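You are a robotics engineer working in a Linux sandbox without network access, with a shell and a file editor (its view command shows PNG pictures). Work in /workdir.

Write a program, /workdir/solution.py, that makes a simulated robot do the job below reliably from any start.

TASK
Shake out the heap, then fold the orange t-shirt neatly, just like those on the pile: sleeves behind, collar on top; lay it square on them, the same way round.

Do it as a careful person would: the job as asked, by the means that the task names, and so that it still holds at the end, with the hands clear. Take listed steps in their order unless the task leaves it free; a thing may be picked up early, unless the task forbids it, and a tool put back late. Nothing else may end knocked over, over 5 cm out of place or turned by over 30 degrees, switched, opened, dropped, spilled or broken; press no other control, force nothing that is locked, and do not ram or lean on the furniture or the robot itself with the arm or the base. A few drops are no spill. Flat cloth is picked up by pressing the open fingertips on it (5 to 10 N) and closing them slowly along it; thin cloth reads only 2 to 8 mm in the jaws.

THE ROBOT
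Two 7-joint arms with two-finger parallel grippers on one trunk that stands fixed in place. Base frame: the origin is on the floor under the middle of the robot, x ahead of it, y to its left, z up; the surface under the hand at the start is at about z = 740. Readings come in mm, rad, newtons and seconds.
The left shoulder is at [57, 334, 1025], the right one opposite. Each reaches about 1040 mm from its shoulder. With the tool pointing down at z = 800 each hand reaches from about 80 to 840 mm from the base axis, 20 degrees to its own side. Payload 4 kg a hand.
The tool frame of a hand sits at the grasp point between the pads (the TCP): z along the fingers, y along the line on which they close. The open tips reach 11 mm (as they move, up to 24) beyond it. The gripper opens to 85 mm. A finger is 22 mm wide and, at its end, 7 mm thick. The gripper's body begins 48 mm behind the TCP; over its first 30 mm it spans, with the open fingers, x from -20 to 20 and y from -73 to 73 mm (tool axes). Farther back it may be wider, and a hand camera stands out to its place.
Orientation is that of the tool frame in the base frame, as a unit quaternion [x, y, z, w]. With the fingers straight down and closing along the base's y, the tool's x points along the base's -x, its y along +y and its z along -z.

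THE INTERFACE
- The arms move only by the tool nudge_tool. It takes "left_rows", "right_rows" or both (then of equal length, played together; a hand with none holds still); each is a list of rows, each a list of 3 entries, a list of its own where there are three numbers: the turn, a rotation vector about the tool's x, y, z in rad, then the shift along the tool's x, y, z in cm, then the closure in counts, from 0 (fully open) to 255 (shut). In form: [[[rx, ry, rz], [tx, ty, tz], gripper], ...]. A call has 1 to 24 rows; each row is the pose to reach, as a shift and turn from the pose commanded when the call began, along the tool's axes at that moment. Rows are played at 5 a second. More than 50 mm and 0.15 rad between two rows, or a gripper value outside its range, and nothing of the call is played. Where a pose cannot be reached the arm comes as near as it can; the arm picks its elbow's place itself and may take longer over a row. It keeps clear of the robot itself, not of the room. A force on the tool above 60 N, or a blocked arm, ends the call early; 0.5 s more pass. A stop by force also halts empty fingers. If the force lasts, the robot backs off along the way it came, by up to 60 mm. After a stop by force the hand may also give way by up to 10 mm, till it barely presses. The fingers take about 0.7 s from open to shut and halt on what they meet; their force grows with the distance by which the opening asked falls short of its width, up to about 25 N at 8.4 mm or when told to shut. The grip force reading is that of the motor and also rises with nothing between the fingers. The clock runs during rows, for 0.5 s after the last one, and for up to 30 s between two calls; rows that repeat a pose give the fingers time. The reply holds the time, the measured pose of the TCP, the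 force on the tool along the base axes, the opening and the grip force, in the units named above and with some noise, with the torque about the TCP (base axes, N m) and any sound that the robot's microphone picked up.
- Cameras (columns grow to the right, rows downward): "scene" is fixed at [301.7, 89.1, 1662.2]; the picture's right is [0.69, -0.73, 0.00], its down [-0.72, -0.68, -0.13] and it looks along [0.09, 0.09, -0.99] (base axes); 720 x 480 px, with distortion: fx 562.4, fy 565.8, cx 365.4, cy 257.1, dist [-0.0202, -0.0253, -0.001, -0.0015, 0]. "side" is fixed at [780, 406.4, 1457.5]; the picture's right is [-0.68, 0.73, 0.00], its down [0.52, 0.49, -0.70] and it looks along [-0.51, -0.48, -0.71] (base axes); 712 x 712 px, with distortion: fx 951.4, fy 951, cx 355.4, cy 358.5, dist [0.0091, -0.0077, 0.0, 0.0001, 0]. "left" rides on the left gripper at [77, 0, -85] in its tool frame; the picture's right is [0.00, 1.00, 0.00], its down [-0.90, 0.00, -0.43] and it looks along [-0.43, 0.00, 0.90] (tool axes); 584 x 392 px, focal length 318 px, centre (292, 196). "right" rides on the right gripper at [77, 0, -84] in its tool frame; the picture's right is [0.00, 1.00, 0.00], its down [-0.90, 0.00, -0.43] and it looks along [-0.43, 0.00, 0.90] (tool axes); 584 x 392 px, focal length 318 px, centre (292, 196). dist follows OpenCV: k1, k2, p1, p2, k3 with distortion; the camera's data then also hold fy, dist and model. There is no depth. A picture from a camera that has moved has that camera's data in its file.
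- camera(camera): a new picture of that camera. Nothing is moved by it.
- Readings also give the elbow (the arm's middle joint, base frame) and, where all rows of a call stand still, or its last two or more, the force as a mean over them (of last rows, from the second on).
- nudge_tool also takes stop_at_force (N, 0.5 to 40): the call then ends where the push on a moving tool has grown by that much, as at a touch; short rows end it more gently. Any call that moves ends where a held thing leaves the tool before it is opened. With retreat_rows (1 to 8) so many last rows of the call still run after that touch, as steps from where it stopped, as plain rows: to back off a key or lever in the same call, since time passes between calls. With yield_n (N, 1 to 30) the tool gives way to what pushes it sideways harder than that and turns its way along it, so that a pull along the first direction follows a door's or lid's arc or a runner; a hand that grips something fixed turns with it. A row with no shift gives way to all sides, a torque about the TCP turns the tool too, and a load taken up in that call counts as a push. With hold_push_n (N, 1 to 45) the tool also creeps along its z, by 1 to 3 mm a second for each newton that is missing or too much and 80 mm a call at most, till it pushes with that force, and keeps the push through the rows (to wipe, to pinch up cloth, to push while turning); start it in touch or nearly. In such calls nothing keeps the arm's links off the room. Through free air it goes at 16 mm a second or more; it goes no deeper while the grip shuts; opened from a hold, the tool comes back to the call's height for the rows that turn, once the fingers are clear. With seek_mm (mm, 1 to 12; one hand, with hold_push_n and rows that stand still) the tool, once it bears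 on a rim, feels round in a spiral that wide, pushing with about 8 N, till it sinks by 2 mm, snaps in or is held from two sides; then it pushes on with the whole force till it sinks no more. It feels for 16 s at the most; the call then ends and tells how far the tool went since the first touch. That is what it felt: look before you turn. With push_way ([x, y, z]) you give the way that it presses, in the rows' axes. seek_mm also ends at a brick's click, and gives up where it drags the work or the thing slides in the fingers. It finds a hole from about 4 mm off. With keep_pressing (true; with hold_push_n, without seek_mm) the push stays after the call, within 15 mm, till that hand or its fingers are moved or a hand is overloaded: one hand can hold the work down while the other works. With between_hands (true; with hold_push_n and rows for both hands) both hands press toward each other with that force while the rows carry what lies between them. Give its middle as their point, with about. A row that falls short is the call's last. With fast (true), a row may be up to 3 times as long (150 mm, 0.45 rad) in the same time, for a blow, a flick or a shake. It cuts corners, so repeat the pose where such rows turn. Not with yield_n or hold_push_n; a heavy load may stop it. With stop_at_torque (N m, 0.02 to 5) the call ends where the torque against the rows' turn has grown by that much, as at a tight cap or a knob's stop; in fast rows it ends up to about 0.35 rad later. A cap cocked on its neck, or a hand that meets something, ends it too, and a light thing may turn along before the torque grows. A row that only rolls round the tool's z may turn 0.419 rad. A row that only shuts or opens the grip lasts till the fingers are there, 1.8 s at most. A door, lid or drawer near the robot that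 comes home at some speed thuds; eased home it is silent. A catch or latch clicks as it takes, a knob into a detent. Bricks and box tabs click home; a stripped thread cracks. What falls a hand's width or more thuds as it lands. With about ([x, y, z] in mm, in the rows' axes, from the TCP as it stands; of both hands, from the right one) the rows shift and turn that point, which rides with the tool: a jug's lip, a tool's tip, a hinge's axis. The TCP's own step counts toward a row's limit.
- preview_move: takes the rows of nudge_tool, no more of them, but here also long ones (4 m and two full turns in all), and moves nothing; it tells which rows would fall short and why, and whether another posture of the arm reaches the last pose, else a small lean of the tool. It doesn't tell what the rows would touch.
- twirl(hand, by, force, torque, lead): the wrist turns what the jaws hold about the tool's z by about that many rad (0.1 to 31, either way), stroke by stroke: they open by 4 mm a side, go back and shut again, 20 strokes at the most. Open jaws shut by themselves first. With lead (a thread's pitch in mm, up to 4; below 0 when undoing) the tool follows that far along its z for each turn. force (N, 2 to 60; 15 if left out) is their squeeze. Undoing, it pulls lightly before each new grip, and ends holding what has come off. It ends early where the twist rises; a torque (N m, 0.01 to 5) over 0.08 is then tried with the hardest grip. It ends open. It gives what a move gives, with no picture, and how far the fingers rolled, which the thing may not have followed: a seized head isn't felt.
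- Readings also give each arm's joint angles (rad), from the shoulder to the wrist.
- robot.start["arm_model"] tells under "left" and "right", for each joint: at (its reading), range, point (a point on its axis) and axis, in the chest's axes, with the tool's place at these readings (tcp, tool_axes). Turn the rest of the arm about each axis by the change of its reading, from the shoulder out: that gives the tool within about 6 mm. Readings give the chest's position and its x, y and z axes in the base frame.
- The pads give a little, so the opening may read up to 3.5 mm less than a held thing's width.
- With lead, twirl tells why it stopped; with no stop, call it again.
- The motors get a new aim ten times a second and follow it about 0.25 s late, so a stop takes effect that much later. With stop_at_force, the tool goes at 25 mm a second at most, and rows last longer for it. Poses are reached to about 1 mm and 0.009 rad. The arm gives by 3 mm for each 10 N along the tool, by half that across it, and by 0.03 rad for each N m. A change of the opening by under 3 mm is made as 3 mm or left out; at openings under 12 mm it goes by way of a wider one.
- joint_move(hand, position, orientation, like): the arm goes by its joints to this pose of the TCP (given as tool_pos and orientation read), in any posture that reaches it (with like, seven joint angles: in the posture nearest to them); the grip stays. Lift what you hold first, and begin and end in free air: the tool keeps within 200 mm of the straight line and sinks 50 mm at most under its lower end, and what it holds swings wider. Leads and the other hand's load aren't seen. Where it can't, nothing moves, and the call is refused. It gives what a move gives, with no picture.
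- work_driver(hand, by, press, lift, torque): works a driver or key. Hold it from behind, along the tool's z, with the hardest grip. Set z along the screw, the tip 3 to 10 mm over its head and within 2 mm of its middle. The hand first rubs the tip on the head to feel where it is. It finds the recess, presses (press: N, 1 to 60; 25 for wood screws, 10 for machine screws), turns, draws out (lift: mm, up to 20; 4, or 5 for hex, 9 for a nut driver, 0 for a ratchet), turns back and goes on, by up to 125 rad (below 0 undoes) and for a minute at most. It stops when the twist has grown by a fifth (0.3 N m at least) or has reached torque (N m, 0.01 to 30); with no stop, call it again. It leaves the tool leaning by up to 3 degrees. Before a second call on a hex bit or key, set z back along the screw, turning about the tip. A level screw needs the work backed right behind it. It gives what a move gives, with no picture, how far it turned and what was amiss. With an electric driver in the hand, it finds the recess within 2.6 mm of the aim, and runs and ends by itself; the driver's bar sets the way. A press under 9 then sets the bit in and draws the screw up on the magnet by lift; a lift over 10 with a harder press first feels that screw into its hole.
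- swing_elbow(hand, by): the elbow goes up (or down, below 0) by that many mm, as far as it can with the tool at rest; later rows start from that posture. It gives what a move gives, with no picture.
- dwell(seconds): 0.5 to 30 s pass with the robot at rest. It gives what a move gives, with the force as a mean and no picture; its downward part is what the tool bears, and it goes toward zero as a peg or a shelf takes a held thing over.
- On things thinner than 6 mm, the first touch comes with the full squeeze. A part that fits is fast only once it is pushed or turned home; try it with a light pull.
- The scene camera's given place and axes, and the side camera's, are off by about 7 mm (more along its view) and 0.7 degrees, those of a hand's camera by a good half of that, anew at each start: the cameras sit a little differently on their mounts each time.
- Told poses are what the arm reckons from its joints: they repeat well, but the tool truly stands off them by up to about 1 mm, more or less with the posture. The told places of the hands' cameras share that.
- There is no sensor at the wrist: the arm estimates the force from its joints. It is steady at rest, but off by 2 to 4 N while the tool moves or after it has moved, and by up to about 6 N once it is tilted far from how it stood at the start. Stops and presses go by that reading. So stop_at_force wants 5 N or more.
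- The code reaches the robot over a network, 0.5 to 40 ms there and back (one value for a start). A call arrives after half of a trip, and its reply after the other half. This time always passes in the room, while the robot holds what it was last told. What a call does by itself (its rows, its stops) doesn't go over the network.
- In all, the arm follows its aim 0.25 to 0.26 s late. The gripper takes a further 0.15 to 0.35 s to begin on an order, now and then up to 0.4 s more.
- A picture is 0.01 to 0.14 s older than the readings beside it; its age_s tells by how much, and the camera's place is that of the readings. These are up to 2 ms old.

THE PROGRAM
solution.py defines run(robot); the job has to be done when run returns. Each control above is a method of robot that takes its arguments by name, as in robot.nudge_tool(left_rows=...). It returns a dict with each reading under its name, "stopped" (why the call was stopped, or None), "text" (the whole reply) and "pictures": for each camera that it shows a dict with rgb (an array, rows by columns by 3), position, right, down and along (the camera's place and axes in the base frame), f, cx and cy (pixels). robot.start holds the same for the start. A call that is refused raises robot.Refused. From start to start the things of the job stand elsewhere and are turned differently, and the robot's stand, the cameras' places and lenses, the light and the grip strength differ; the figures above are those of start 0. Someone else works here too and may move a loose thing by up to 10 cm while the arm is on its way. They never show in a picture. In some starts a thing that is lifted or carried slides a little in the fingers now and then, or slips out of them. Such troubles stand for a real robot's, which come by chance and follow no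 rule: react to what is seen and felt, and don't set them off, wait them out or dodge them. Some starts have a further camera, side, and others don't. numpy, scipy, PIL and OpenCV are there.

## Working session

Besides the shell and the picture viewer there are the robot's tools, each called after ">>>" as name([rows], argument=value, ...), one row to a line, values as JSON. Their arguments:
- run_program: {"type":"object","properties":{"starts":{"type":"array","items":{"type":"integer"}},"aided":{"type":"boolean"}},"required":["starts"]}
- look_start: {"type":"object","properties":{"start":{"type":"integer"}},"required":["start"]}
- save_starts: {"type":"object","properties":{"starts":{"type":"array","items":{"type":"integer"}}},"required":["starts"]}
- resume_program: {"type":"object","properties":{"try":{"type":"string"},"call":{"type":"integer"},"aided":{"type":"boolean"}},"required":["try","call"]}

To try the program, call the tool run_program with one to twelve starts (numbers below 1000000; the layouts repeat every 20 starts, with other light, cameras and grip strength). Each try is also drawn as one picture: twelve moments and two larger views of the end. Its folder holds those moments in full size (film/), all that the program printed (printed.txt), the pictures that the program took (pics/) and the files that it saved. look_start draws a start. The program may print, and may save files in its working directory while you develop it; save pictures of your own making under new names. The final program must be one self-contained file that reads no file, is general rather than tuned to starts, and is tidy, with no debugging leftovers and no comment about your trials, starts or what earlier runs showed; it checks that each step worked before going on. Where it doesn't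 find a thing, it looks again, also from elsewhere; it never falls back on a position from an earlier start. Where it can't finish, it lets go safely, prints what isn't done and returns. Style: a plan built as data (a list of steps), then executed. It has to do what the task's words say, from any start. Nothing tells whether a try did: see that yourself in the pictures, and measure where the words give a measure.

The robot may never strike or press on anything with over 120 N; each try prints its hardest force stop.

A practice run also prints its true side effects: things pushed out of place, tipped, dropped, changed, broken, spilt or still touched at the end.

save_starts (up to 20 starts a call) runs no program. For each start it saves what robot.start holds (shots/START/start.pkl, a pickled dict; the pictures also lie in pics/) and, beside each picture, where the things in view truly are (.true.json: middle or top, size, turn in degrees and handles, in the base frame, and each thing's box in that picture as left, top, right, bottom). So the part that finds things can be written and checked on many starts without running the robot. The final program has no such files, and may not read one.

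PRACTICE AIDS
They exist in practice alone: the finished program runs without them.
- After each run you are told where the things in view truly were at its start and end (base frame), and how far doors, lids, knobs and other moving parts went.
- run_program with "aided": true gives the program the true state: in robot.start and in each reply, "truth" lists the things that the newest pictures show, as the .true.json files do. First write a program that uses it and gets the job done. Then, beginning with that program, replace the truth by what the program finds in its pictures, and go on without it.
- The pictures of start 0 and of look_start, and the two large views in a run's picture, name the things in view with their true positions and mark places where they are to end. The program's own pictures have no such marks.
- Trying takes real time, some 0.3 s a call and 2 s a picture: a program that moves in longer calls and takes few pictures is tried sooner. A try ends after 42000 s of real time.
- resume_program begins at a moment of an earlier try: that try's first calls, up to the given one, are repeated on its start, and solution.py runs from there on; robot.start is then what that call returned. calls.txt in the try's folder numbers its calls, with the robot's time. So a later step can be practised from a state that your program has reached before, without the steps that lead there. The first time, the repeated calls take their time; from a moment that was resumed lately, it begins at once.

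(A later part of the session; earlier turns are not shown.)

```bash
cd /workdir && cat src/c_see.py src/d_plan.py
```

```text
# ------------------------------------------------------------------ seeing
# Pictures are redrawn from above on one grid that covers the robot's reach.

CELL = 2.0
GRID = np.stack(np.meshgrid(np.arange(-400, 1300, CELL), np.arange(-1400, 1400, CELL), indexing="ij"), -1)
CAMERA_ON_TOOL = np.array([77.0, 0.0, -85.0])
CAMERA_TILT = 0.445


def finger_boxes(opening):
    """The corners of boxes around the pads and knuckles, in tool axes."""
    half, tip = opening / 2, tip_length(opening)
    return [np.array([[x, side * y, z] for x in xs for y in ys for z in zs])
            for side in (-1, 1)
            for xs, ys, zs in (((-13, 13), (half - 2, half + 12), (tip - 41, tip + 2)),
                               ((-20, 20), (half - 4, 76), (-60, tip - 39)))]


def project(picture, points):
    """The pixels at which a picture shows these points; far outside it for those it cannot show."""
    offset = points - picture["position"]
    depth = np.maximum(offset @ picture["along"], 1.0)
    x, y = offset @ picture["right"] / depth, offset @ picture["down"] / depth
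    if "dist" in picture:
        k1, k2, p1, p2, k3 = picture["dist"]
        r2 = np.minimum(x * x + y * y, 1.2)
        gain = 1 + r2 * (k1 + r2 * (k2 + r2 * k3))
        x, y = (x * gain + 2 * p1 * x * y + p2 * (r2 + 2 * x * x),
                y * gain + 2 * p2 * x * y + p1 * (r2 + 2 * y * y))
    pixels = np.stack([picture["f"] * x + picture["cx"], picture.get("fy", picture["f"]) * y + picture["cy"]], -1)
    return np.clip(pixels, -9999, 9999)


class View:
    """A picture, with the parts that the robot itself hides marked."""

    def __init__(self, picture, arms, camera):
        self.picture = {key: np.asarray(value) for key, value in picture.items()}
        self.clear = np.ones(self.picture["rgb"].shape[:2], np.uint8)
        for hand in HANDS:
            balls = list(zip(arms.balls(hand), BALL_RADII))
            if hand == camera:
                balls = balls[len(TOOL_BALLS) + 1:]
                for box in finger_boxes(arms.opening[hand]):
                    self.hide(arms.read(hand, "tool_pos") + box @ arms.axes(hand).T)
            else:
                balls.append((arms.read(hand, "tool_pos") - 15 * arms.axes(hand)[:, 2], 62))
            ring = heading(np.arange(12) * np.pi / 6) @ np.array([self.picture["right"], self.picture["down"]])
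            for middle, radius in balls:
                if (middle - self.picture["position"]) @ self.picture["along"] > radius:
                    self.hide(middle + ring * radius * 1.3)

    def slips(self):
        """How what it shows on the table shifts as the camera shifts to its right and down."""
        axes, along = np.array([self.picture["right"], self.picture["down"]]), self.picture["along"]
        return (axes - axes[:, 2:] * along / along[2])[:, :2].T

    def correct(self, shift):
        self.picture["position"] = self.picture["position"] + shift @ np.array([self.picture["right"], self.picture["down"]])

    def hide(self, points):
        cv2.fillConvexPoly(self.clear, cv2.convexHull(project(self.picture, points).astype(np.int32)), 0)

    def overhead(self, height=3.0, points=GRID):
        """The colours of these points at a height over the table, and which of them are in view."""
        points = np.concatenate([points, np.full(points.shape[:-1] + (1,), TABLE + height)], -1)
        pixels = project(self.picture, points).astype(np.float32)
        colours = cv2.remap(self.picture["rgb"], pixels, None, cv2.INTER_LINEAR, borderMode=cv2.BORDER_REPLICATE)
        seen = cv2.remap(self.clear, pixels, None, cv2.INTER_NEAREST) > 0
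        return colours.astype(np.float32) + 2, seen


def is_orange(colours):
    red, green, blue = np.moveaxis(colours, -1, 0)
    return (blue < 0.5 * red) & (green < 0.86 * red) & (green > 0.45 * red) & (green > 1.2 * blue) & (red > 30)


def is_teal(colours):
    red, green, blue = np.moveaxis(colours, -1, 0)
    return (red < 0.78 * green) & (blue < 1.15 * green) & (blue > 0.75 * green) & (green > 30)


def disc(radius):
    size = 2 * int(round(radius / CELL)) + 1
    return cv2.getStructuringElement(cv2.MORPH_ELLIPSE, (size, size))


def morph(mask, kind, radius):
    return cv2.morphologyEx(mask.astype(np.uint8), kind, disc(radius)) > 0


def largest(mask, least=0.0):
    """The largest connected part of a mask, its holes filled; None if it is under least mm²."""
    labels, count = ndimage.label(mask)
    sizes = np.bincount(labels.ravel(), minlength=2)[1:] * CELL**2
    return ndimage.binary_fill_holes(labels == 1 + sizes.argmax()) if count and sizes.max() >= least else None


def eye_pose(hand, target, height, roll=0.0):
    """A pose from which the hand's camera looks down on a place, its own fingers out of the way."""
    offset = target - SHOULDER[hand][:2]
    way, out = bearing(offset), np.clip(norm(offset) - 0.15 * height, 400, 520 if roll else 620)
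    lean = (CAMERA_TILT - 0.15) * heading(way + roll) + np.arctan2(norm(offset) - out, height) * heading(way)
    pose = np.r_[SHOULDER[hand][:2] + out * heading(way), TABLE + height, way + roll, lean, OPEN]
    pose[:3] += tool_axes(pose) @ (UP * tip_length(OPEN) - CAMERA_ON_TOOL)
    return pose


def sort_surfaces(colours, seen, known):
    """The bare table in a view (even, grey and joined to what is known of it), and how coloured and light all is."""
    shade = cv2.GaussianBlur(np.log(colours + 10), (0, 0), 1.0)
    even = seen & (np.hypot(*np.gradient(shade, CELL, axis=(0, 1))).max(-1) < 0.014)
    tint = shade - shade.mean(-1, keepdims=True)
    sample = tint[even & known & (colours.max(-1) < 250)]
    colouring = np.minimum(norm(tint), norm(tint - (np.median(sample, axis=0) if len(sample) else 0)))
    labels, count = ndimage.label(morph(even & (colouring < 0.08), cv2.MORPH_OPEN, 10))
    shares = np.bincount(labels[known], minlength=count + 1)
    shares[0] = 0
    belongs = (shares >= max(shares.max(), 1)) | (shares > 0.6 * np.bincount(labels.ravel()))
    table = morph(morph(belongs[labels], cv2.MORPH_CLOSE, 10), cv2.MORPH_DILATE, 4)
    lightness = shade.mean(-1)
    return table, colouring, lightness - (np.median(lightness[table]) if table.any() else 0)


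def clearance(mask):
    """For each cell, how far it lies inside the mask; below 0 outside it."""
    inside, outside = (cv2.distanceTransform(m.astype(np.uint8), cv2.DIST_L2, 5) for m in (mask, ~mask))
    return np.clip((inside - outside) * CELL, -500, 500)


def sample(field, points):
    index = np.round((points[..., :2] - GRID[0, 0]) / CELL).astype(int)
    return field[np.clip(index[..., 0], 0, field.shape[0] - 1), np.clip(index[..., 1], 0, field.shape[1] - 1)]


class Chart:
    """Where the table is free and where other things stand; the newest view of a thing counts."""

    def __init__(self):
        self.votes = np.zeros(GRID.shape[:2], int)
        self.coloured = np.zeros(GRID.shape[:2], bool)
        self.dark = np.zeros(GRID.shape[:2], bool)
        self.to_things = self.room = None

    def update(self, view, shirt):
        colours, seen = view.overhead(0.0)
        around = morph(shirt, cv2.MORPH_DILATE, 80)
        cloth = ndimage.binary_fill_holes(morph(is_orange(colours), cv2.MORPH_OPEN, 6))
        seen &= ~(morph(cloth | shirt, cv2.MORPH_DILATE, 16) & around)
        known = self.votes > 0 if self.votes.any() else around
        table, colouring, lightness = sort_surfaces(colours, seen, known)
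        judged = morph(seen, cv2.MORPH_ERODE, 10)
        self.votes += judged * np.where(table, 1, -1)
        self.coloured = np.where(judged, ~table & (colouring > 0.16), self.coloured)
        self.dark = np.where(judged, ~table & (lightness < -0.55), self.dark)
        top = np.zeros(GRID.shape[:2], np.uint8)
        bare = largest(morph(self.votes > 0, cv2.MORPH_OPEN, 16))
        if bare is not None:
            cv2.fillConvexPoly(top, cv2.convexHull(cv2.findNonZero(bare.astype(np.uint8))), 1)
        things = morph(self.coloured | (self.dark & (top > 0)), cv2.MORPH_OPEN, 8)
        self.to_things = clearance(~ndimage.binary_fill_holes(morph(things, cv2.MORPH_CLOSE, 40)))
        self.room = np.minimum(clearance(top > 0), self.to_things)


# ---------------------------------------------------------------- planning
# A track is what one hand's fingertips have to do: rows of
# [x, y, height over the table, bearing of the pinched ridge, opening, grounded, tilt].
# The tilt leans the fingers across the ridge, toward its left. Where a row is grounded,
# any further lean has to leave both fingertips on the table. A track that pinches
# begins with two rows: the open fingers set down, and the same fingers shut.
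# The last row of a track is where the fingers go once they have let go.

WRIST_TO_TIP = WRIST + 24
EASY_SPAN = 680.0
THING_HEIGHT = 85.0
NO_WAY = 100.0


def lean_needed(hand, track, way):
    """The least lean toward a bearing that brings the wrist within easy reach."""
    offset, rise = track[..., :2] - SHOULDER[hand][:2], TABLE + track[..., 2] - SHOULDER[hand][2]
    ahead = np.maximum((offset * heading(way)).sum(-1), 1.0)
    excess = (norm(offset)**2 + rise**2 + WRIST_TO_TIP**2 - EASY_SPAN**2) / (2 * WRIST_TO_TIP)
    lean = np.arcsin(np.clip(excess / np.hypot(ahead, rise), -1, 1)) + np.arctan2(rise, ahead)
    return np.clip(np.maximum(lean, (track[..., 2] - 220) / 450), -1, np.where(track[..., 2] < 120, 1.12, 1.5))


def way_to_reach(hand, points):
    """The bearing toward which a hand best leans: away from its shoulder, and round the other arm's foot."""
    across = np.clip((-SIDE[hand] * points[..., 1] - 100) / 200, 0, 1)
    return bearing(points - SHOULDER[hand][:2]) - SIDE[hand] * across * np.clip((370 - points[..., 0]) / 480, 0, 0.5)


def follow(hand, track, twist, slant, upright):
    """The poses for a track: the hand twisted off the ridge, slanted toward its camera, perhaps not tilted in the air."""
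    yaw = track[..., 3] + twist
    way = np.where(track[..., 5] > 0, yaw, way_to_reach(hand, track[..., :2]))
    tilt = (track[..., 6] * np.maximum(1 - upright, track[..., 5]))[..., None] * heading(track[..., 3] + ACROSS)
    more = np.maximum(lean_needed(hand, track, way) - (tilt * heading(way)).sum(-1), 0)
    lean = tilt + more[..., None] * heading(way) + np.asarray(slant)[..., None] * heading(yaw)
    height = TABLE + track[..., 2] + 10 * np.sin(norm(lean)) + track[..., 4] / 2 * np.abs(track[..., 6] * np.cos(twist))
    return np.stack(np.broadcast_arrays(track[..., 0], track[..., 1], height, yaw,
                                        lean[..., 0], lean[..., 1], track[..., 4]), -1)


STYLES = np.array([(twist, slant, upright, swivel) for twist in np.arange(-12, 12) * np.pi / 12
                   for slant in (0, -0.3, 0.3) for upright in (0, 1) for swivel in (0.45, 0.0, 0.9)])


def styles_for(hand, track, fussiness, chart):
    """The ways for one hand to follow a track, the best first: their costs, styles and arm balls."""
    styles = STYLES if track[-2, 6] else STYLES[STYLES[:, 2] == 0]
    twist, slant, upright, swivel = styles.T[..., None]
    poses = follow(hand, track, twist, slant, upright)
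    joints, elbows, spare = posture(hand, poses, swivel)
    balls = arm_balls(hand, tcp_of(poses), tool_axes(poses), elbows)
    worst = strain(joints, spare).max(-1)
    swing = np.abs(np.diff(joints[..., 4:], axis=1)).max((1, 2))
    low = balls[..., 2] - BALL_RADII - TABLE
    crowding = np.minimum(BALL_RADII - sample(chart.to_things, balls), THING_HEIGHT - low).max((1, 2))
    cost = (fussiness * np.sin(twist[:, 0])**2 + 0.3 * np.abs(slant[:, 0]) + 0.2 * np.abs(swivel[:, 0] - 0.45)
            + 0.8 * upright[:, 0]
            + (norm(poses[..., 4:6]) * track[:, 5]).max(-1)**4 + 2 * worst**2 + 0.1 * np.abs(joints[..., 6]).max(-1)
            + (np.maximum(crowding, 0) / 25)**2 + NO_WAY * ((worst > 1) | (swing > 2) | (low[..., 2:].min((1, 2)) < 0)))
    best = np.argsort(cost)[:(cost < NO_WAY).sum()]
    return cost[best], styles[best], balls[best]


def share_out(tracks, fussiness, chart, orders=(HANDS, HANDS[::-1])):
    """Gives two tracks to the hands. Returns the cost and, by hand, its track and style."""
    best = NO_WAY, None
    for order in orders:
        given = dict(zip(order, tracks))
        if any((norm(track[:, :2] - SHOULDER[hand][:2]) > 1060).any() for hand, track in given.items()):
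            continue
        (left_costs, left_styles, left_balls), (right_costs, right_styles, right_balls) = (
            styles_for(hand, given[hand], fussiness, chart) for hand in HANDS)
        sums = left_costs[:, None] + right_costs
        ranking = np.argsort(sums, axis=None)[:2400]
        for first in range(0, len(ranking), 60):
            i, j = np.unravel_index(ranking[first:first + 60], sums.shape)
            if sums[i[0], j[0]] > best[0] - 0.1:
                break
            gaps = arm_gap(left_balls[i], right_balls[j]).min(-1)
            costs = sums[i, j] + (np.maximum(50 - gaps, 0) / 30)**2 + NO_WAY * (gaps < 10)
            k = costs.argmin()
            if costs[k] < best[0]:
                best = costs[k], {"left": (given["left"], left_styles[i[k]]),
                                  "right": (given["right"], right_styles[j[k]])}
    return best


def give_to_one(track, fussiness, chart):
    """Gives a track to the hand that follows it best. Returns the cost and the job."""
    best = NO_WAY, None
    for hand in HANDS:
        costs, styles, _ = styles_for(hand, track, fussiness, chart)
        if len(costs) and costs[0] < best[0]:
            best = costs[0], {hand: (track, styles[0])}
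    return best


def cheapest(options, purpose):
    """The option of least cost, without that cost; each begins with its cost and its job."""
    options = [option for option in options if option[1]]
    if not options:
        raise Setback(f"the arms have no way to {purpose}")
    return min(options, key=lambda option: option[0])[1:]
```

```bash
cd /workdir && cat src/e_do.py src/f_shape.py
```

```text
# ---------------------------------------------------------------- handling
# A job gives each working hand its track and the style in which it follows it.

HOVER = 110.0


def poses_of(job, rows=slice(None)):
    return {hand: follow(hand, track[rows], *style[:3]) for hand, (track, style) in job.items()}


def raised(pose, rise, opening=None):
    return np.r_[pose[:2], pose[2] + rise, pose[3:6], pose[6] if opening is None else opening]


def approach(arms, job):
    """Brings the hands over the starts of their tracks; two hands come in together from their own sides."""
    def stage(order, apart):
        for hand in order:
            if hand in job:
                track, (*style, swivel) = job[hand]
                row = track[0] + np.r_[0, apart * SIDE[hand] * (len(job) - 1), np.zeros(5)]
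                arms.travel(hand, raised(follow(hand, row, *style), HOVER + 70), swivel)
            else:
                arms.park(hand)

    order = sorted(HANDS, key=lambda hand: (hand in job, -arms.miss(hand, parked(hand))))
    try:
        stage(order, 90)
    except Setback:
        for hand in order[::-1]:
            arms.park(hand)
        stage(order[::-1], 170)
    arms.move({hand: raised(pose, HOVER) for hand, pose in poses_of(job, 0).items()})


def press(arms, job, deeper=0.0):
    """Sets the open fingertips down on the cloth."""
    starts = poses_of(job, 0)
    trouble = arms.move({hand: [raised(pose, rise) for rise in (30, 14, 3, -deeper)] for hand, pose in starts.items()})
    if trouble or any(arms.miss(hand, pose) > 30 or arms.pose(hand)[2] > pose[2] + 13 for hand, pose in starts.items()):
        raise Setback(f"the fingers did not get down on the cloth: {trouble or 'a hand fell short'}")


def pinch(arms, job):
    """Presses the fingertips on the cloth and closes them slowly along it; a hand that stays empty presses harder."""
    for deeper in (0, 2, 3.5):
        press(arms, job, deeper)
        paths = {}
        for hand, (opened, shut) in poses_of(job, slice(2)).items():
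            parts = np.r_[np.linspace(0, 1 - 13 / opened[6], 4)[1:], 1].repeat(3)
            paths[hand] = raised(opened, -deeper) + parts[:, None] * (shut - opened)
        if arms.move(paths) or any(arms.read(hand, "width") > 13 for hand in job):
            arms.move({hand: [raised(path[-1], 3 + deeper)] * 3 for hand, path in paths.items()})
        if any(arms.read(hand, "width") > 20 for hand in job):
            raise Setback("the fingers did not shut")
        job = {hand: work for hand, work in job.items() if arms.read(hand, "width") < 0.8}
        if not job:
            return
        arms.move({hand: [raised(paths[hand][-1], 20)] + [raised(pose, 30)] * 4 for hand, pose in poses_of(job, 0).items()})
    raise Setback("the fingers took no cloth")


def carry(arms, job, rows=slice(2, -1)):
    trouble = arms.move(poses_of(job, rows))
    if trouble:
        raise Setback(f"the cloth did not come along: {trouble}")


def stretch(arms, job, row, width):
    """Draws the hands apart at a row till the cloth is taut, or to a width, and widens the tracks to match."""
    tracks = [track for track, _ in job.values()]
    across = tracks[0][row, :2] - tracks[1][row, :2]
    outward = [np.r_[side * unit(across) / 2, np.zeros(5)] for side in (1, -1)]
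    gains = np.arange(0, max(width - norm(across), 1), 5.0)[:, None]
    arms.move({hand: follow(hand, track[row] + gains * way, *style[:3])
               for (hand, (track, style)), way in zip(job.items(), outward)}, stop_at_force=4.5)
    gain = norm(arms.pose("left")[:2] - arms.pose("right")[:2]) - norm(across) - 16
    for track, way in zip(tracks, outward):
        track[row:] += gain * way


def shake(arms, job, row, way):
    """Flaps what the hands hold to and fro along a bearing."""
    swing, dip = np.r_[45 * heading(way), np.zeros(5)], np.r_[0, 0, 25, np.zeros(4)]
    trouble = arms.move({hand: [pose + swing, pose + swing, pose - swing - dip, pose - swing - dip] * 2 + [pose] * 2
                         for hand, pose in poses_of(job, row).items()}, fast=True)
    if trouble:
        raise Setback(f"the shaking went wrong: {trouble}")


def put_down(arms, job):
    """After a mishap, lowers what is still held: back along the tracks if it has not come far, else on to their ends."""
    hand, poses = next(iter(poses_of(job).items()))
    row = 1 + norm(poses[1:-1, :3] - arms.pose(hand)[:3]).argmin()
    if any(arms.read(hand, "width") > 0.8 for hand in job):
        arms.move(poses_of(job, slice(row, 0, -1) if row <= 4 else slice(row, -1)), stop_at_force=20)


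def let_go(arms, ends):
    """Opens the fingers where they are, and draws them off to these poses and up."""
    paths = {}
    for hand, end in ends.items():
        pose = arms.pose(hand, end[3])
        sinking = end[6] / 2 * abs(arms.axes(hand)[2, 1])
        paths[hand] = [raised(pose, sinking + rise, end[6]) for rise in (1, 2, 3, 3)] + [end, raised(end, HOVER)]
    if arms.move(paths):
        arms.move({hand: path[-1] for hand, path in paths.items()})


def withdraw(arms):
    """Opens and lifts any hand that is shut or low, wherever it is."""
    ends = {hand: raised(pose, 40, max(pose[6], 40)) for hand in HANDS
            if (pose := arms.pose(hand))[6] < 20 or pose[2] < TABLE + 100}
    if ends:
        let_go(arms, ends)


# ------------------------------------------------------------------ shapes
# The shirt's frame stands on the middle of its hem and points to its collar.
# A folded shirt's frame stands on its middle and points to its collar too.

BODY_HALF, ARMPIT, SHIRT_LENGTH = 159.0, 255.0, 432.0
FOLDED_HALF, FOLDED_LENGTH, PILE_HEIGHT = 94.0, 228.0, 54.0


def stroke(*corners):
    """Points every few mm along a line through these corners."""
    corners = np.array(corners, float)
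    return np.vstack([np.linspace(a, b, int(norm(b - a) / 8) + 2)[:-1] for a, b in zip(corners, corners[1:])])


def both_sides(points):
    return np.vstack([points, points * [1, -1]])


HEM = both_sides(stroke((0, 0), (3, 130)))
FLANK = stroke((25, BODY_HALF), (ARMPIT - 25, BODY_HALF))
NECKLINE = both_sides(stroke((419, 0), (421, 25), (SHIRT_LENGTH, 50), (420, 60), (410, 85)))
SHOULDER_LINE = stroke((410, 85), (390, 135))
FOLDED = both_sides(stroke((-110, 0), (-108, 70), (-98, 85), (0, 90), (88, 91), (98, 64), (110, 52), (101, 25), (100, 0)))
COLLAR_ARC = both_sides(stroke((42, 0), (47, 22), (62, 40), (80, 50)))


def fit_outline(mask, outline, guesses):
    """The frame that lays an outline best along a mask's edge, and how far off it lies on average."""
    field = clearance(mask)

    def offsets(frame):
        index = (place(frame[..., None, :], outline) - GRID[0, 0]) / CELL
        return ndimage.map_coordinates(field, np.moveaxis(index, -1, 0), order=1, mode="nearest")

    def misfit(frame):
        return np.minimum(np.abs(offsets(frame)), 30).mean(-1)

    guesses = np.atleast_2d(guesses)
    fits = np.array([least_squares(offsets, guess, x_scale=[1, 1, 0.005], loss="cauchy", f_scale=5).x
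                     for guess in guesses[np.argsort(misfit(guesses))[:6]]])
    return fits[misfit(fits).argmin()], misfit(fits).min()


def guesses_around(mask):
    """Frames at all angles on the middle of a mask."""
    return np.c_[np.tile(GRID[mask].mean(0), (72, 1)), np.arange(72) * np.pi / 36]


def extent(mask, frame, starts, way):
    """How far a mask reaches from each of these places of a frame, in a direction of that frame."""
    lengths = np.arange(-120, 320.0)
    points = np.array(starts, float)[..., None, :] + lengths[:, None] * way
    return np.where(sample(mask, place(frame, points)), lengths, lengths[0]).max(-1)


def edge(mask, frame, along, side):
    """How far out to a side a mask's edge lies, at these places along a frame."""
    return extent(mask, frame, np.c_[along, np.zeros(len(along))], (0, side))


def midline(mask, frame, along):
    return (edge(mask, frame, along, 1) - edge(mask, frame, along, -1)) / 2


def tip_of(mask, point, depth):
    """The middle of what a mask has within some depth of a point on its edge."""
    cells = GRID[mask]
    return cells[norm(cells - point) < depth].mean(0)


def hull_of(mask):
    return GRID[tuple(cv2.convexHull(cv2.findNonZero(mask.astype(np.uint8)))[:, 0, ::-1].T)]


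def corners_of(mask, count):
    """The corners that matter most to a mask's hull, in their order round it."""
    hull = hull_of(mask)
    while len(hull) > count:
        sides = np.stack([np.roll(hull, 1, axis=0) - hull, np.roll(hull, -1, axis=0) - hull], 1)
        hull = np.delete(hull, np.abs(np.linalg.det(sides)).argmin(), axis=0)
    return hull


def farthest_tips(mask):
    hull = hull_of(mask)
    spans = norm(hull[:, None] - hull)
    return [tip_of(mask, hull[i], 31) for i in np.unravel_index(spans.argmax(), spans.shape)]


def find_hem(mask):
    """The frame in which a mask ends like the lower part of a shirt, and its misfit."""
    field = ndimage.gaussian_filter(clearance(mask), 8)
    inward = bearing(np.stack(np.gradient(field), -1))
    rim = mask & ~morph(mask, cv2.MORPH_ERODE, 2)
    guesses = np.c_[GRID[rim], inward[rim]][::3]
    return fit_outline(mask, np.vstack([HEM, both_sides(FLANK[FLANK[:, 0] < 170])]), guesses)


def hem_corner(mask, frame, side, slope=1.0):
    """The corner on one side of the end that a frame points away from."""
    cells = local(frame, GRID[mask])
    cells = cells[cells[:, 0] < cells[:, 0].min() + 120]
    return place(frame, cells[(side * cells[:, 1] - slope * cells[:, 0]).argmax()])


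def print_of(colours, mask):
    """Where the blue print on the shirt's front shows; None if it does not."""
    red, _, blue = np.moveaxis(colours, -1, 0)
    printed = morph(morph(mask, cv2.MORPH_ERODE, 4) & (blue > 1.1 * red), cv2.MORPH_OPEN, 4)
    return GRID[printed].mean(0) if printed.sum() * CELL**2 > 300 else None


def find_collar(colours, mask, frame):
    """How much darker than its surroundings the collar's arc is on a folded shirt, and how far it lies to the left."""
    shade = np.log(colours.mean(-1) + 1)
    dip = cv2.GaussianBlur(shade, (0, 0), 4.0) - cv2.GaussianBlur(shade, (0, 0), 1.0)
    shifts = lattice(np.arange(-20, 21, 2.0), np.arange(-30, 31, 2.0))
    contrasts = sample(np.minimum(dip, 0.08) * mask, place(frame, COLLAR_ARC + shifts[:, None])).mean(-1)
    return contrasts.max(), shifts[contrasts.argmax(), 1]


def find_pile(colours, mask):
    """The frame of the pile's top shirt, turned toward the end that shows the collar, and its misfit."""
    fit = fit_outline(mask, FOLDED, guesses_around(mask))
    fits = fit, fit_outline(mask, FOLDED, fit[0] + [0, 0, np.pi])
    return min(fits, key=lambda fit: fit[1] - 100 * find_collar(colours, mask, fit[0])[0])


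def packet_edges(mask, frame):
    """How far a folded shirt's left side, fold and right side lie from its middle, at every 10 mm going round it."""
    along, across = np.arange(-90, 71, 10.0), np.arange(70, -71, -10.0)
    return [edge(mask, frame, along[::-1], 1), extent(mask, frame, np.c_[0 * across, across], (-1, 0)),
            edge(mask, frame, along, -1)]


def find_packet(colours, mask):
    """The frame of the folded shirt, turned away from the end with the print."""
    guesses, printed = guesses_around(mask), print_of(colours, mask)
    if printed is None:
        raise Untidy("the front of the folded shirt does not show")
    frame, _ = fit_outline(mask, FOLDED, guesses[np.cos(guesses[:, 2] - bearing(guesses[0, :2] - printed)) > 0.7])
    for _ in range(2):
        frame[2] -= np.mean([theilslopes(distances)[0] / 10 for distances in packet_edges(mask, frame)])
        left, fold, right = map(np.median, packet_edges(mask, frame))
        frame[:2] = place(frame, ((local(frame, GRID[mask])[:, 0].max() - fold) / 2, (left - right) / 2))
    return frame


def packet_flaws(colours, mask, frame):
    """By how many mm a folded shirt is beyond each limit of neatness; below 0 where it is within it."""
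    length, width = np.ptp(local(frame, GRID[mask]), axis=0)
    left, fold, right = edges = packet_edges(mask, frame)
    return {"is too long or too short": abs(length - FOLDED_LENGTH) - 25,
            "is too wide": width - 2 * FOLDED_HALF - 25,
            "is too narrow": 2 * FOLDED_HALF - np.median(left) - np.median(right) - 25,
            "has a part sticking out": max(distances.max() - np.median(distances) for distances in edges) - 15,
            "has its collar off the middle": abs(find_collar(colours, mask, frame)[1]) - 25}


def find_shirt(mask, guess):
    """The frame of the shirt lying flat, its misfit, and the sides that are not yet folded in."""
    outline = [HEM[np.abs(HEM[:, 1]) < 70], NECKLINE[np.abs(NECKLINE[:, 1]) < 65]]
    guesses = guess + lattice([-30, 0, 30], [-30, 0, 30], [-0.15, 0, 0.15])
    widths = {side: np.median(edge(mask, guess, np.arange(150, 251, 10), side)) for side in (1, -1)}
    open_sides = sorted(widths, key=widths.get)[np.digitize(sum(widths.values()), [283, 215]):]
    for side in open_sides:
        outline += [part * [1, side] for part in (HEM[HEM[:, 1] > 70], FLANK, SHOULDER_LINE)]
    return *fit_outline(mask, np.vstack(outline), guesses), open_sides


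def strip_axis(mask, frame, along):
    """How far to the left the middle of the strip lies, at these places along its frame."""
    ends = [np.median(midline(mask, frame, middle + np.arange(-50, 51, 10))) for middle in (70, 330)]
    return np.polyval(np.polyfit((70, 330), ends, 1), along)


def strip_flaws(mask, frame):
    """By how many mm the shirt with both sides folded in is beyond each limit; below 0 where it is within it."""
    along = np.arange(10, 391, 10)
    axis = strip_axis(mask, frame, along)
    halves = np.array([edge(mask, frame, along, side) - side * axis for side in (1, -1)])
    shoulders = np.median(halves[:, along > 220])
    return {"is too wide or too narrow": 2 * abs(shoulders - FOLDED_HALF) - 25,
            "has a part sticking out": halves.max() - shoulders - 17,
            "has its collar off the middle": abs(axis[-1]) - 23}
```

```bash
cd /workdir && cat src/g_eyes.py src/h_tracks.py
```

```text
# ----------------------------------------------------------------- looking

Sight = namedtuple("Sight", "colours mask")
COLOUR_OF = {"shirt": is_orange, "pile": is_teal}
SEARCH_PLACES = [np.array(spot, float) for spot in ((550, -200), (550, 200), (450, -700), (450, 700))]


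def nearest_hand(target):
    return min(HANDS, key=lambda hand: norm(target - SHOULDER[hand][:2]))


def patch_of(thing, colours, seen, least=8000):
    return largest(morph(COLOUR_OF[thing](colours) & seen, cv2.MORPH_OPEN, 4), least)


class Eyes:
    """Finds the shirt and the pile with the cameras, and charts the table on the way."""

    def __init__(self, arms):
        self.arms, self.chart = arms, Chart()
        self.places, self.mounts, self.sights, self.doubted = {}, {}, {}, np.zeros(2)
        self.shirt = np.zeros(GRID.shape[:2], bool)
        self.notice([View(picture, arms, camera) for camera, picture in arms.robot.start["pictures"].items()])

    def notice(self, views):
        """Keeps the places of things that show in these views and have no place yet."""
        for thing in COLOUR_OF.keys() - self.places.keys():
            masks = [mask for view in views if (mask := patch_of(thing, *view.overhead(30))) is not None]
            if masks:
                self.places[thing] = GRID[max(masks, key=np.sum)].mean(0)

    def picture(self, camera):
        view = View(self.arms.robot.camera(camera=camera)["pictures"][camera], self.arms, camera)
        view.correct(self.mounts.get(camera, np.zeros(2)))
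        return view

    def look_at(self, target, distance=620, roll=0.0):
        hand = nearest_hand(target)
        self.arms.park(OTHER[hand])
        self.arms.travel(hand, eye_pose(hand, target, distance, roll), slack=400)
        return self.picture(hand)

    def calibrate(self, thing, height):
        """Finds how the nearest camera is off on its mount: rolled both ways it must show a thing in one place."""
        target, middles, slips = self.places[thing], [], []
        for roll in (-1.1, 1.1):
            view = self.look_at(target, 560, roll)
            colours, seen = view.overhead(height)
            mask = patch_of(thing, colours, seen)
            if mask is None or (morph(mask, cv2.MORPH_DILATE, 2) & ~seen).any():
                return
            middles.append(GRID[mask].mean(0))
            slips.append(view.slips())
        shift = np.linalg.solve(slips[0] - slips[1], middles[1] - middles[0])
        if norm(shift) < 22:
            self.mounts[nearest_hand(target)] = shift

    def search(self, thing):
        self.places.pop(thing, None)
        for spot in SEARCH_PLACES:
            self.notice([self.look_at(spot), self.picture("scene")])
            if thing in self.places:
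                return
        raise Setback(f"the {thing} is nowhere to be seen")

    def find(self, thing, height=3.0, distance=620):
        """A whole view of a thing from above, pieced together from several looks if need be."""
        colours, seen, aside = np.zeros(GRID.shape[:2] + (3,), np.float32), np.zeros(GRID.shape[:2], bool), 0
        for _ in range(5):
            if thing not in self.places:
                self.search(thing)
            if nearest_hand(self.places[thing]) not in self.mounts and not seen.any():
                self.calibrate(thing, height)
            target = self.places.pop(thing)
            view = self.look_at(target + aside, distance)
            new_colours, new_seen = view.overhead(height)
            colours, seen = np.where(new_seen[..., None], new_colours, colours), seen | new_seen
            mask = patch_of(thing, colours, seen)
            if mask is None:
                continue
            self.places[thing] = GRID[mask].mean(0)
            if thing == "shirt":
                self.shirt = mask
            self.chart.update(view, self.shirt)
            hidden = morph(mask, cv2.MORPH_DILATE, 4) & ~seen
            if hidden.any():
                aside = 0.5 * (GRID[hidden].mean(0) - self.places[thing])
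            elif norm(self.places[thing] - target) < 90:
                self.sights[thing] = Sight(colours, mask), height
                return Sight(colours, mask)
        raise Setback(f"no look showed the whole {thing}")

    def check_unmoved(self, hand, reaches):
        """Makes sure that near a hand the things' edges are where they were seen; once doubted, a new look is trusted."""
        view, distance = self.picture(hand), norm(GRID - self.arms.pose(hand)[:2])
        for thing, reach in reaches.items():
            sight, height = self.sights[thing]
            colours, seen = view.overhead(height)
            depth, play = clearance(sight.mask), 14 + height / 4
            changed = np.where(COLOUR_OF[thing](colours), depth < -play, (depth > play) & COLOUR_OF[thing](sight.colours))
            area = morph(changed & seen & (distance < reach), cv2.MORPH_OPEN, 4).sum() * CELL**2
            if area > 2200 and norm(self.doubted - self.places[thing]) > 10:
                self.doubted = self.places[thing]
                raise Setback(f"the {thing} seems to have been moved")


# ------------------------------------------------------------------ tracks

SLEEVE_LAY = [(110, 406), (10, 336), (90, 236), (200, 126), (320, 36), (370, 18), (390, 45)]
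HEM_LAY = [(400, 480), (452, 436), (422, 376), (314, 246), (188, 126), (70, 36), (22, 14), (6, 42)]
LIFT_ROWS = 6
SIDE_GRIPS, CREASES, SIDE_SLACKS = (22, 340), np.array([84.0, 91.0]), (6, 12)
SHOULDER_GRIP, HALF_END = (384, 66), -3
BALANCE = -6.0


def track_in(frame, rows):
    """Rows of [along, left, height, ridge, opening, grounded, tilt] in a frame, as a track."""
    rows = np.array(rows, float)
    return np.c_[place(frame, rows[:, :2]), rows[:, 2], rows[:, 3] + frame[2], rows[:, 4:]]


def lay_tracks(frame, half, path):
    """Two tracks, side by side, that lay hanging cloth along a path of (along, height)."""
    return [track_in(frame, [[along, side * half, height, ACROSS, 30 * ((along, height) == path[-1]), 0, 0]
                             for along, height in path]) for side in (1, -1)]


def lift_tracks(grips, frame, half, path):
    """Two tracks that pinch the cloth at two places, lift it, turn it to a frame and lay it there."""
    facing = frame[2] + wrap(bearing(grips[0] - grips[1]) - ACROSS - frame[2])
    start = np.r_[(grips[0] + grips[1]) / 2, facing, norm(grips[0] - grips[1]) / 2]
    end = np.r_[place(frame, [path[0][0], 0]), frame[2], half]
    bars = start + np.array([0, 0, 0.05, 0.3, 0.55, 0.8])[:, None] * (end - start)
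    heights = path[0][1] * np.array([0, 0.004, 0.28, 0.6, 0.82, 0.95])
    return [np.vstack([np.c_[place(bars[:, :3], bars[:, 3:] * [0, side]), heights, bars[:, 2] + ACROSS,
                             38 * (heights == 0), heights < 5, np.zeros(LIFT_ROWS)], laying])
            for side, laying in zip((1, -1), lay_tracks(frame, half, path))]


def arc(frame, start, end, inward, opening, landing, brush, steps):
    """The track that rolls an edge up against a finger set down at start, turns it over to end and brushes it down."""
    start, end, time = np.array(start, float), np.array(end, float), np.linspace(0, 1, steps + 1)[1:]
    ridge, part = inward - ACROSS, 0.25 * (1 - np.cos(np.pi * time)) + 0.5 * time
    heights = 2 + landing * time + 0.41 * norm(end - start) * np.sin(np.pi * time)
    return track_in(frame, [[*(start - opening / 2 * heading(inward)), -1, ridge, opening, 1, 0.07],
                            [*start, 1.5, ridge, 0, 1, 0.07]]
                    + [[*(start + p * (end - start)), h, ridge, 0, 0, -0.35 * p] for p, h in zip(part, heights)]
                    + [[*(end + brush * heading(inward)), 36, ridge, 22, 0, -0.35]])


def side_tracks(frame, side, edges=(BODY_HALF, 200), creases=CREASES, steps=8):
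    """The tracks at hem and sleeve that fold a side over, so that it creases this far from the middle."""
    return [arc(frame, (along, side * (out - 28)), (along, side * (2 * crease - out + 28 + slack)),
                -side * ACROSS, 38, landing, 24, steps)
            for along, out, crease, slack, landing in zip(SIDE_GRIPS, edges, creases, SIDE_SLACKS, (8, 12))]


def corner_track(frame, side, grip):
    """The track that brings a hem corner, which has stayed behind, after the rest of its side."""
    end = np.array([SIDE_GRIPS[0], side * (2 * CREASES[0] - BODY_HALF + 21 + SIDE_SLACKS[0])])
    return arc(frame, grip, end, bearing(end - grip), 38, 8, 24, 8)


def half_tracks(frame, start=0.0, end=0.0, steps=10):
    """The tracks that bring the shoulders down on the hem, their middle going from start to end across."""
    along, out = SHOULDER_GRIP
    return [arc(frame, (along, start + side * out), (HALF_END, end + side * out), np.pi, 44, 16, 38, steps)
            for side in (1, -1)]


def push_track(frames, along, height, ridge):
    """The track of open fingers that press on a place of the cloth and slide it through these frames."""
    frames = np.vstack([frames, frames[-1]])
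    rows = np.tile([0, 0, height, 0, 76, 1, 0.0], (len(frames), 1))
    rows[:, :2], rows[:, 3] = place(frames, (along, 0)), frames[:, 2] + ridge
    rows[-1, 2], rows[-1, 4] = 50, OPEN
    return rows


def draw_track(packet, pile, side, half):
    """The track that scoops up the near edge of a packet on one side of the pile, and draws it up and across."""
    bite, end = 46, -side * (half - 26)
    scoop = track_in(np.r_[packet[:2], pile[2] + wrap(packet[2] - pile[2])],
                     [[BALANCE, side * (bite - 29 - half), -2, 0, 58, 1, 0.2 * side],
                      [BALANCE, side * (bite - half), -1, 0, 0, 1, 0.5 * side]])
    heights = [40, 85, 115, 146, 150, 148, 132, 102, 70]
    lefts = np.r_[side * (FOLDED_HALF + 60), np.delete(np.linspace(side * (FOLDED_HALF + 20), end, 9), 2)]
    alongs = np.interp(range(len(heights)), [0, 3], [local(pile, scoop[1])[0], BALANCE + 3])
    return np.vstack([scoop, track_in(pile, [[*row, 0, 0, 0, 0] for row in zip(alongs, lefts, heights)]
                                      + [[alongs[-1], end - side * 18, 92, 0, 30, 0, 0]])])


# ---------------------------------------------------------- a place to work

FOOTPRINT = both_sides(np.array([(0, 0), (0, 80), (0, 160), (85, 160), (170, 160), (260, 170), (300, 190),
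                                 (350, 190), (400, 120), (430, 50), (210, 0), (330, 60), (100, 60)], float))
STRIP = both_sides(stroke((0, 0), (0, 85), (400, 85), (430, 50), (420, 0))[::4])
ONE_HANDED, AWKWARD = 3.0, 4.0


def best_frames(frames, costs, parts, count, found=()):
    """The cheapest few frames with their costs; the costly parts are added only while a frame can still win."""
    found = list(found)
    for cost, frame in sorted(zip(costs, map(tuple, frames))):
        bound = found[count - 1][0] if len(found) >= count else NO_WAY
        for part in parts:
            cost += part(np.array(frame)) if cost < bound else 0
        if cost < bound:
            bisect.insort(found, (cost, frame))
    return found


def room_cost(frames, outline, chart):
    """Grows where an outline comes near other things or the table's edge, or lies beyond an arm's reach."""
    room = sample(chart.room, place(frames[:, None], outline)).min(-1)
    ends = place(frames[:, None], [(0, 0), (400, 0)])
    far = np.maximum(*(norm(ends - SHOULDER[hand][:2]).max(-1) for hand in HANDS))
    return (np.maximum(30 - room, 0) / 20)**2 + NO_WAY * ((room < -10) | (far > 1100))


def side_cost(frame, side, chart):
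    tracks = side_tracks(frame, side, steps=2)
    cost = share_out(tracks, 1, chart)[0]
    return cost if cost < ONE_HANDED else min(cost, ONE_HANDED + sum(give_to_one(t, 1, chart)[0] for t in tracks))


def half_cost(frame, chart, steps=3):
    collar_room = sample(chart.to_things, place(frame, [(-45, -70), (-45, 0), (-45, 70)])).min()
    return share_out(half_tracks(frame, steps=steps), 4, chart)[0] + (max(25 - collar_room, 0) / 15)**2


def lift_options(grips, places, order, half, path, chart):
    """The costs, jobs and frames of lifting the cloth at two grips and laying it in each of these places."""
    if sample(chart.to_things, np.array(grips)).min() < 22:
        return []
    options = [(*share_out(lift_tracks(grips, frame, half, path), 0.4, chart, [order]), frame, cost)
               for cost, frame in places]
    return [(lifting + cost, job, frame) for lifting, job, frame, cost in options if job]


def work_places(chart, order, pile):
    """Frames in which the hands, in this order, can lay the shirt and then fold it, the best first."""
    parts = [lambda frame: share_out(lay_tracks(frame, 145, HEM_LAY), 0, chart, [order])[0],
             lambda frame: min(half_cost(frame, chart), AWKWARD + 2),
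             lambda frame: side_cost(frame, 1, chart),
             lambda frame: side_cost(frame, -1, chart)]

    def search(frames, found):
        turning = 0.5 * wrap(frames[:, 2] + np.pi - pile[2])**2 / np.pi
        return best_frames(frames, room_cost(frames, FOOTPRINT, chart) + turning, parts, 6, found)

    found = search(lattice(np.arange(0, 1000, 40), np.arange(-1000, 1000, 40), np.arange(-15, 15) * np.pi / 15), [])
    for _, frame in found[:3]:
        found = search(frame + lattice([-14, 0, 14], [-14, 0, 14], [-0.07, 0, 0.07]), found)
    return [(cost, np.array(frame)) for cost, frame in found]


def strip_places(chart, frame):
    """Frames near its present one in which the strip is easier to fold in half, the best first."""
    moves = lattice(np.arange(-200, 201, 20), np.arange(-200, 201, 20), np.arange(-4, 5) * 0.1)
    middles = np.r_[place(frame, (215, 0)), frame[2]] + moves
    frames = np.c_[place(middles, (-215, 0)), middles[:, 2]]
    costs = room_cost(frames, STRIP, chart) + norm(moves * [1, 1, 250]) / 150
    return [(cost, np.array(frame)) for cost, frame in best_frames(frames, costs, [lambda f: half_cost(f, chart)], 4)]


def sweeps(start, goal):
    """Smooth ways, bent to either side, of sliding a frame to a goal."""
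    time = np.linspace(0, 1, 13)[:, None]
    aside = heading(bearing(goal[:2] - start[:2]) + ACROSS)
    straight = start + time * np.r_[goal[:2] - start[:2], wrap(goal[2] - start[2])]
    return [straight + np.r_[aside * bend, 0] * np.sin(np.pi * time) for bend in range(-300, 301, 30)]


def sweep_cost(frames, chart):
    """Grows with the length of a way, and where a packet on it nears things or hangs over the table's edge."""
    rim = place(frames[1:, None], FOLDED[::4])
    crowding = np.maximum(25 - sample(chart.to_things, rim).min(-1), 0) / 12
    overhang = np.maximum(-5 - sample(chart.room, rim).min(-1), 0) / 25
    return norm(np.diff(frames[:, :2], axis=0)).sum() / 300 + (crowding**2 + overhang**2).max()
```

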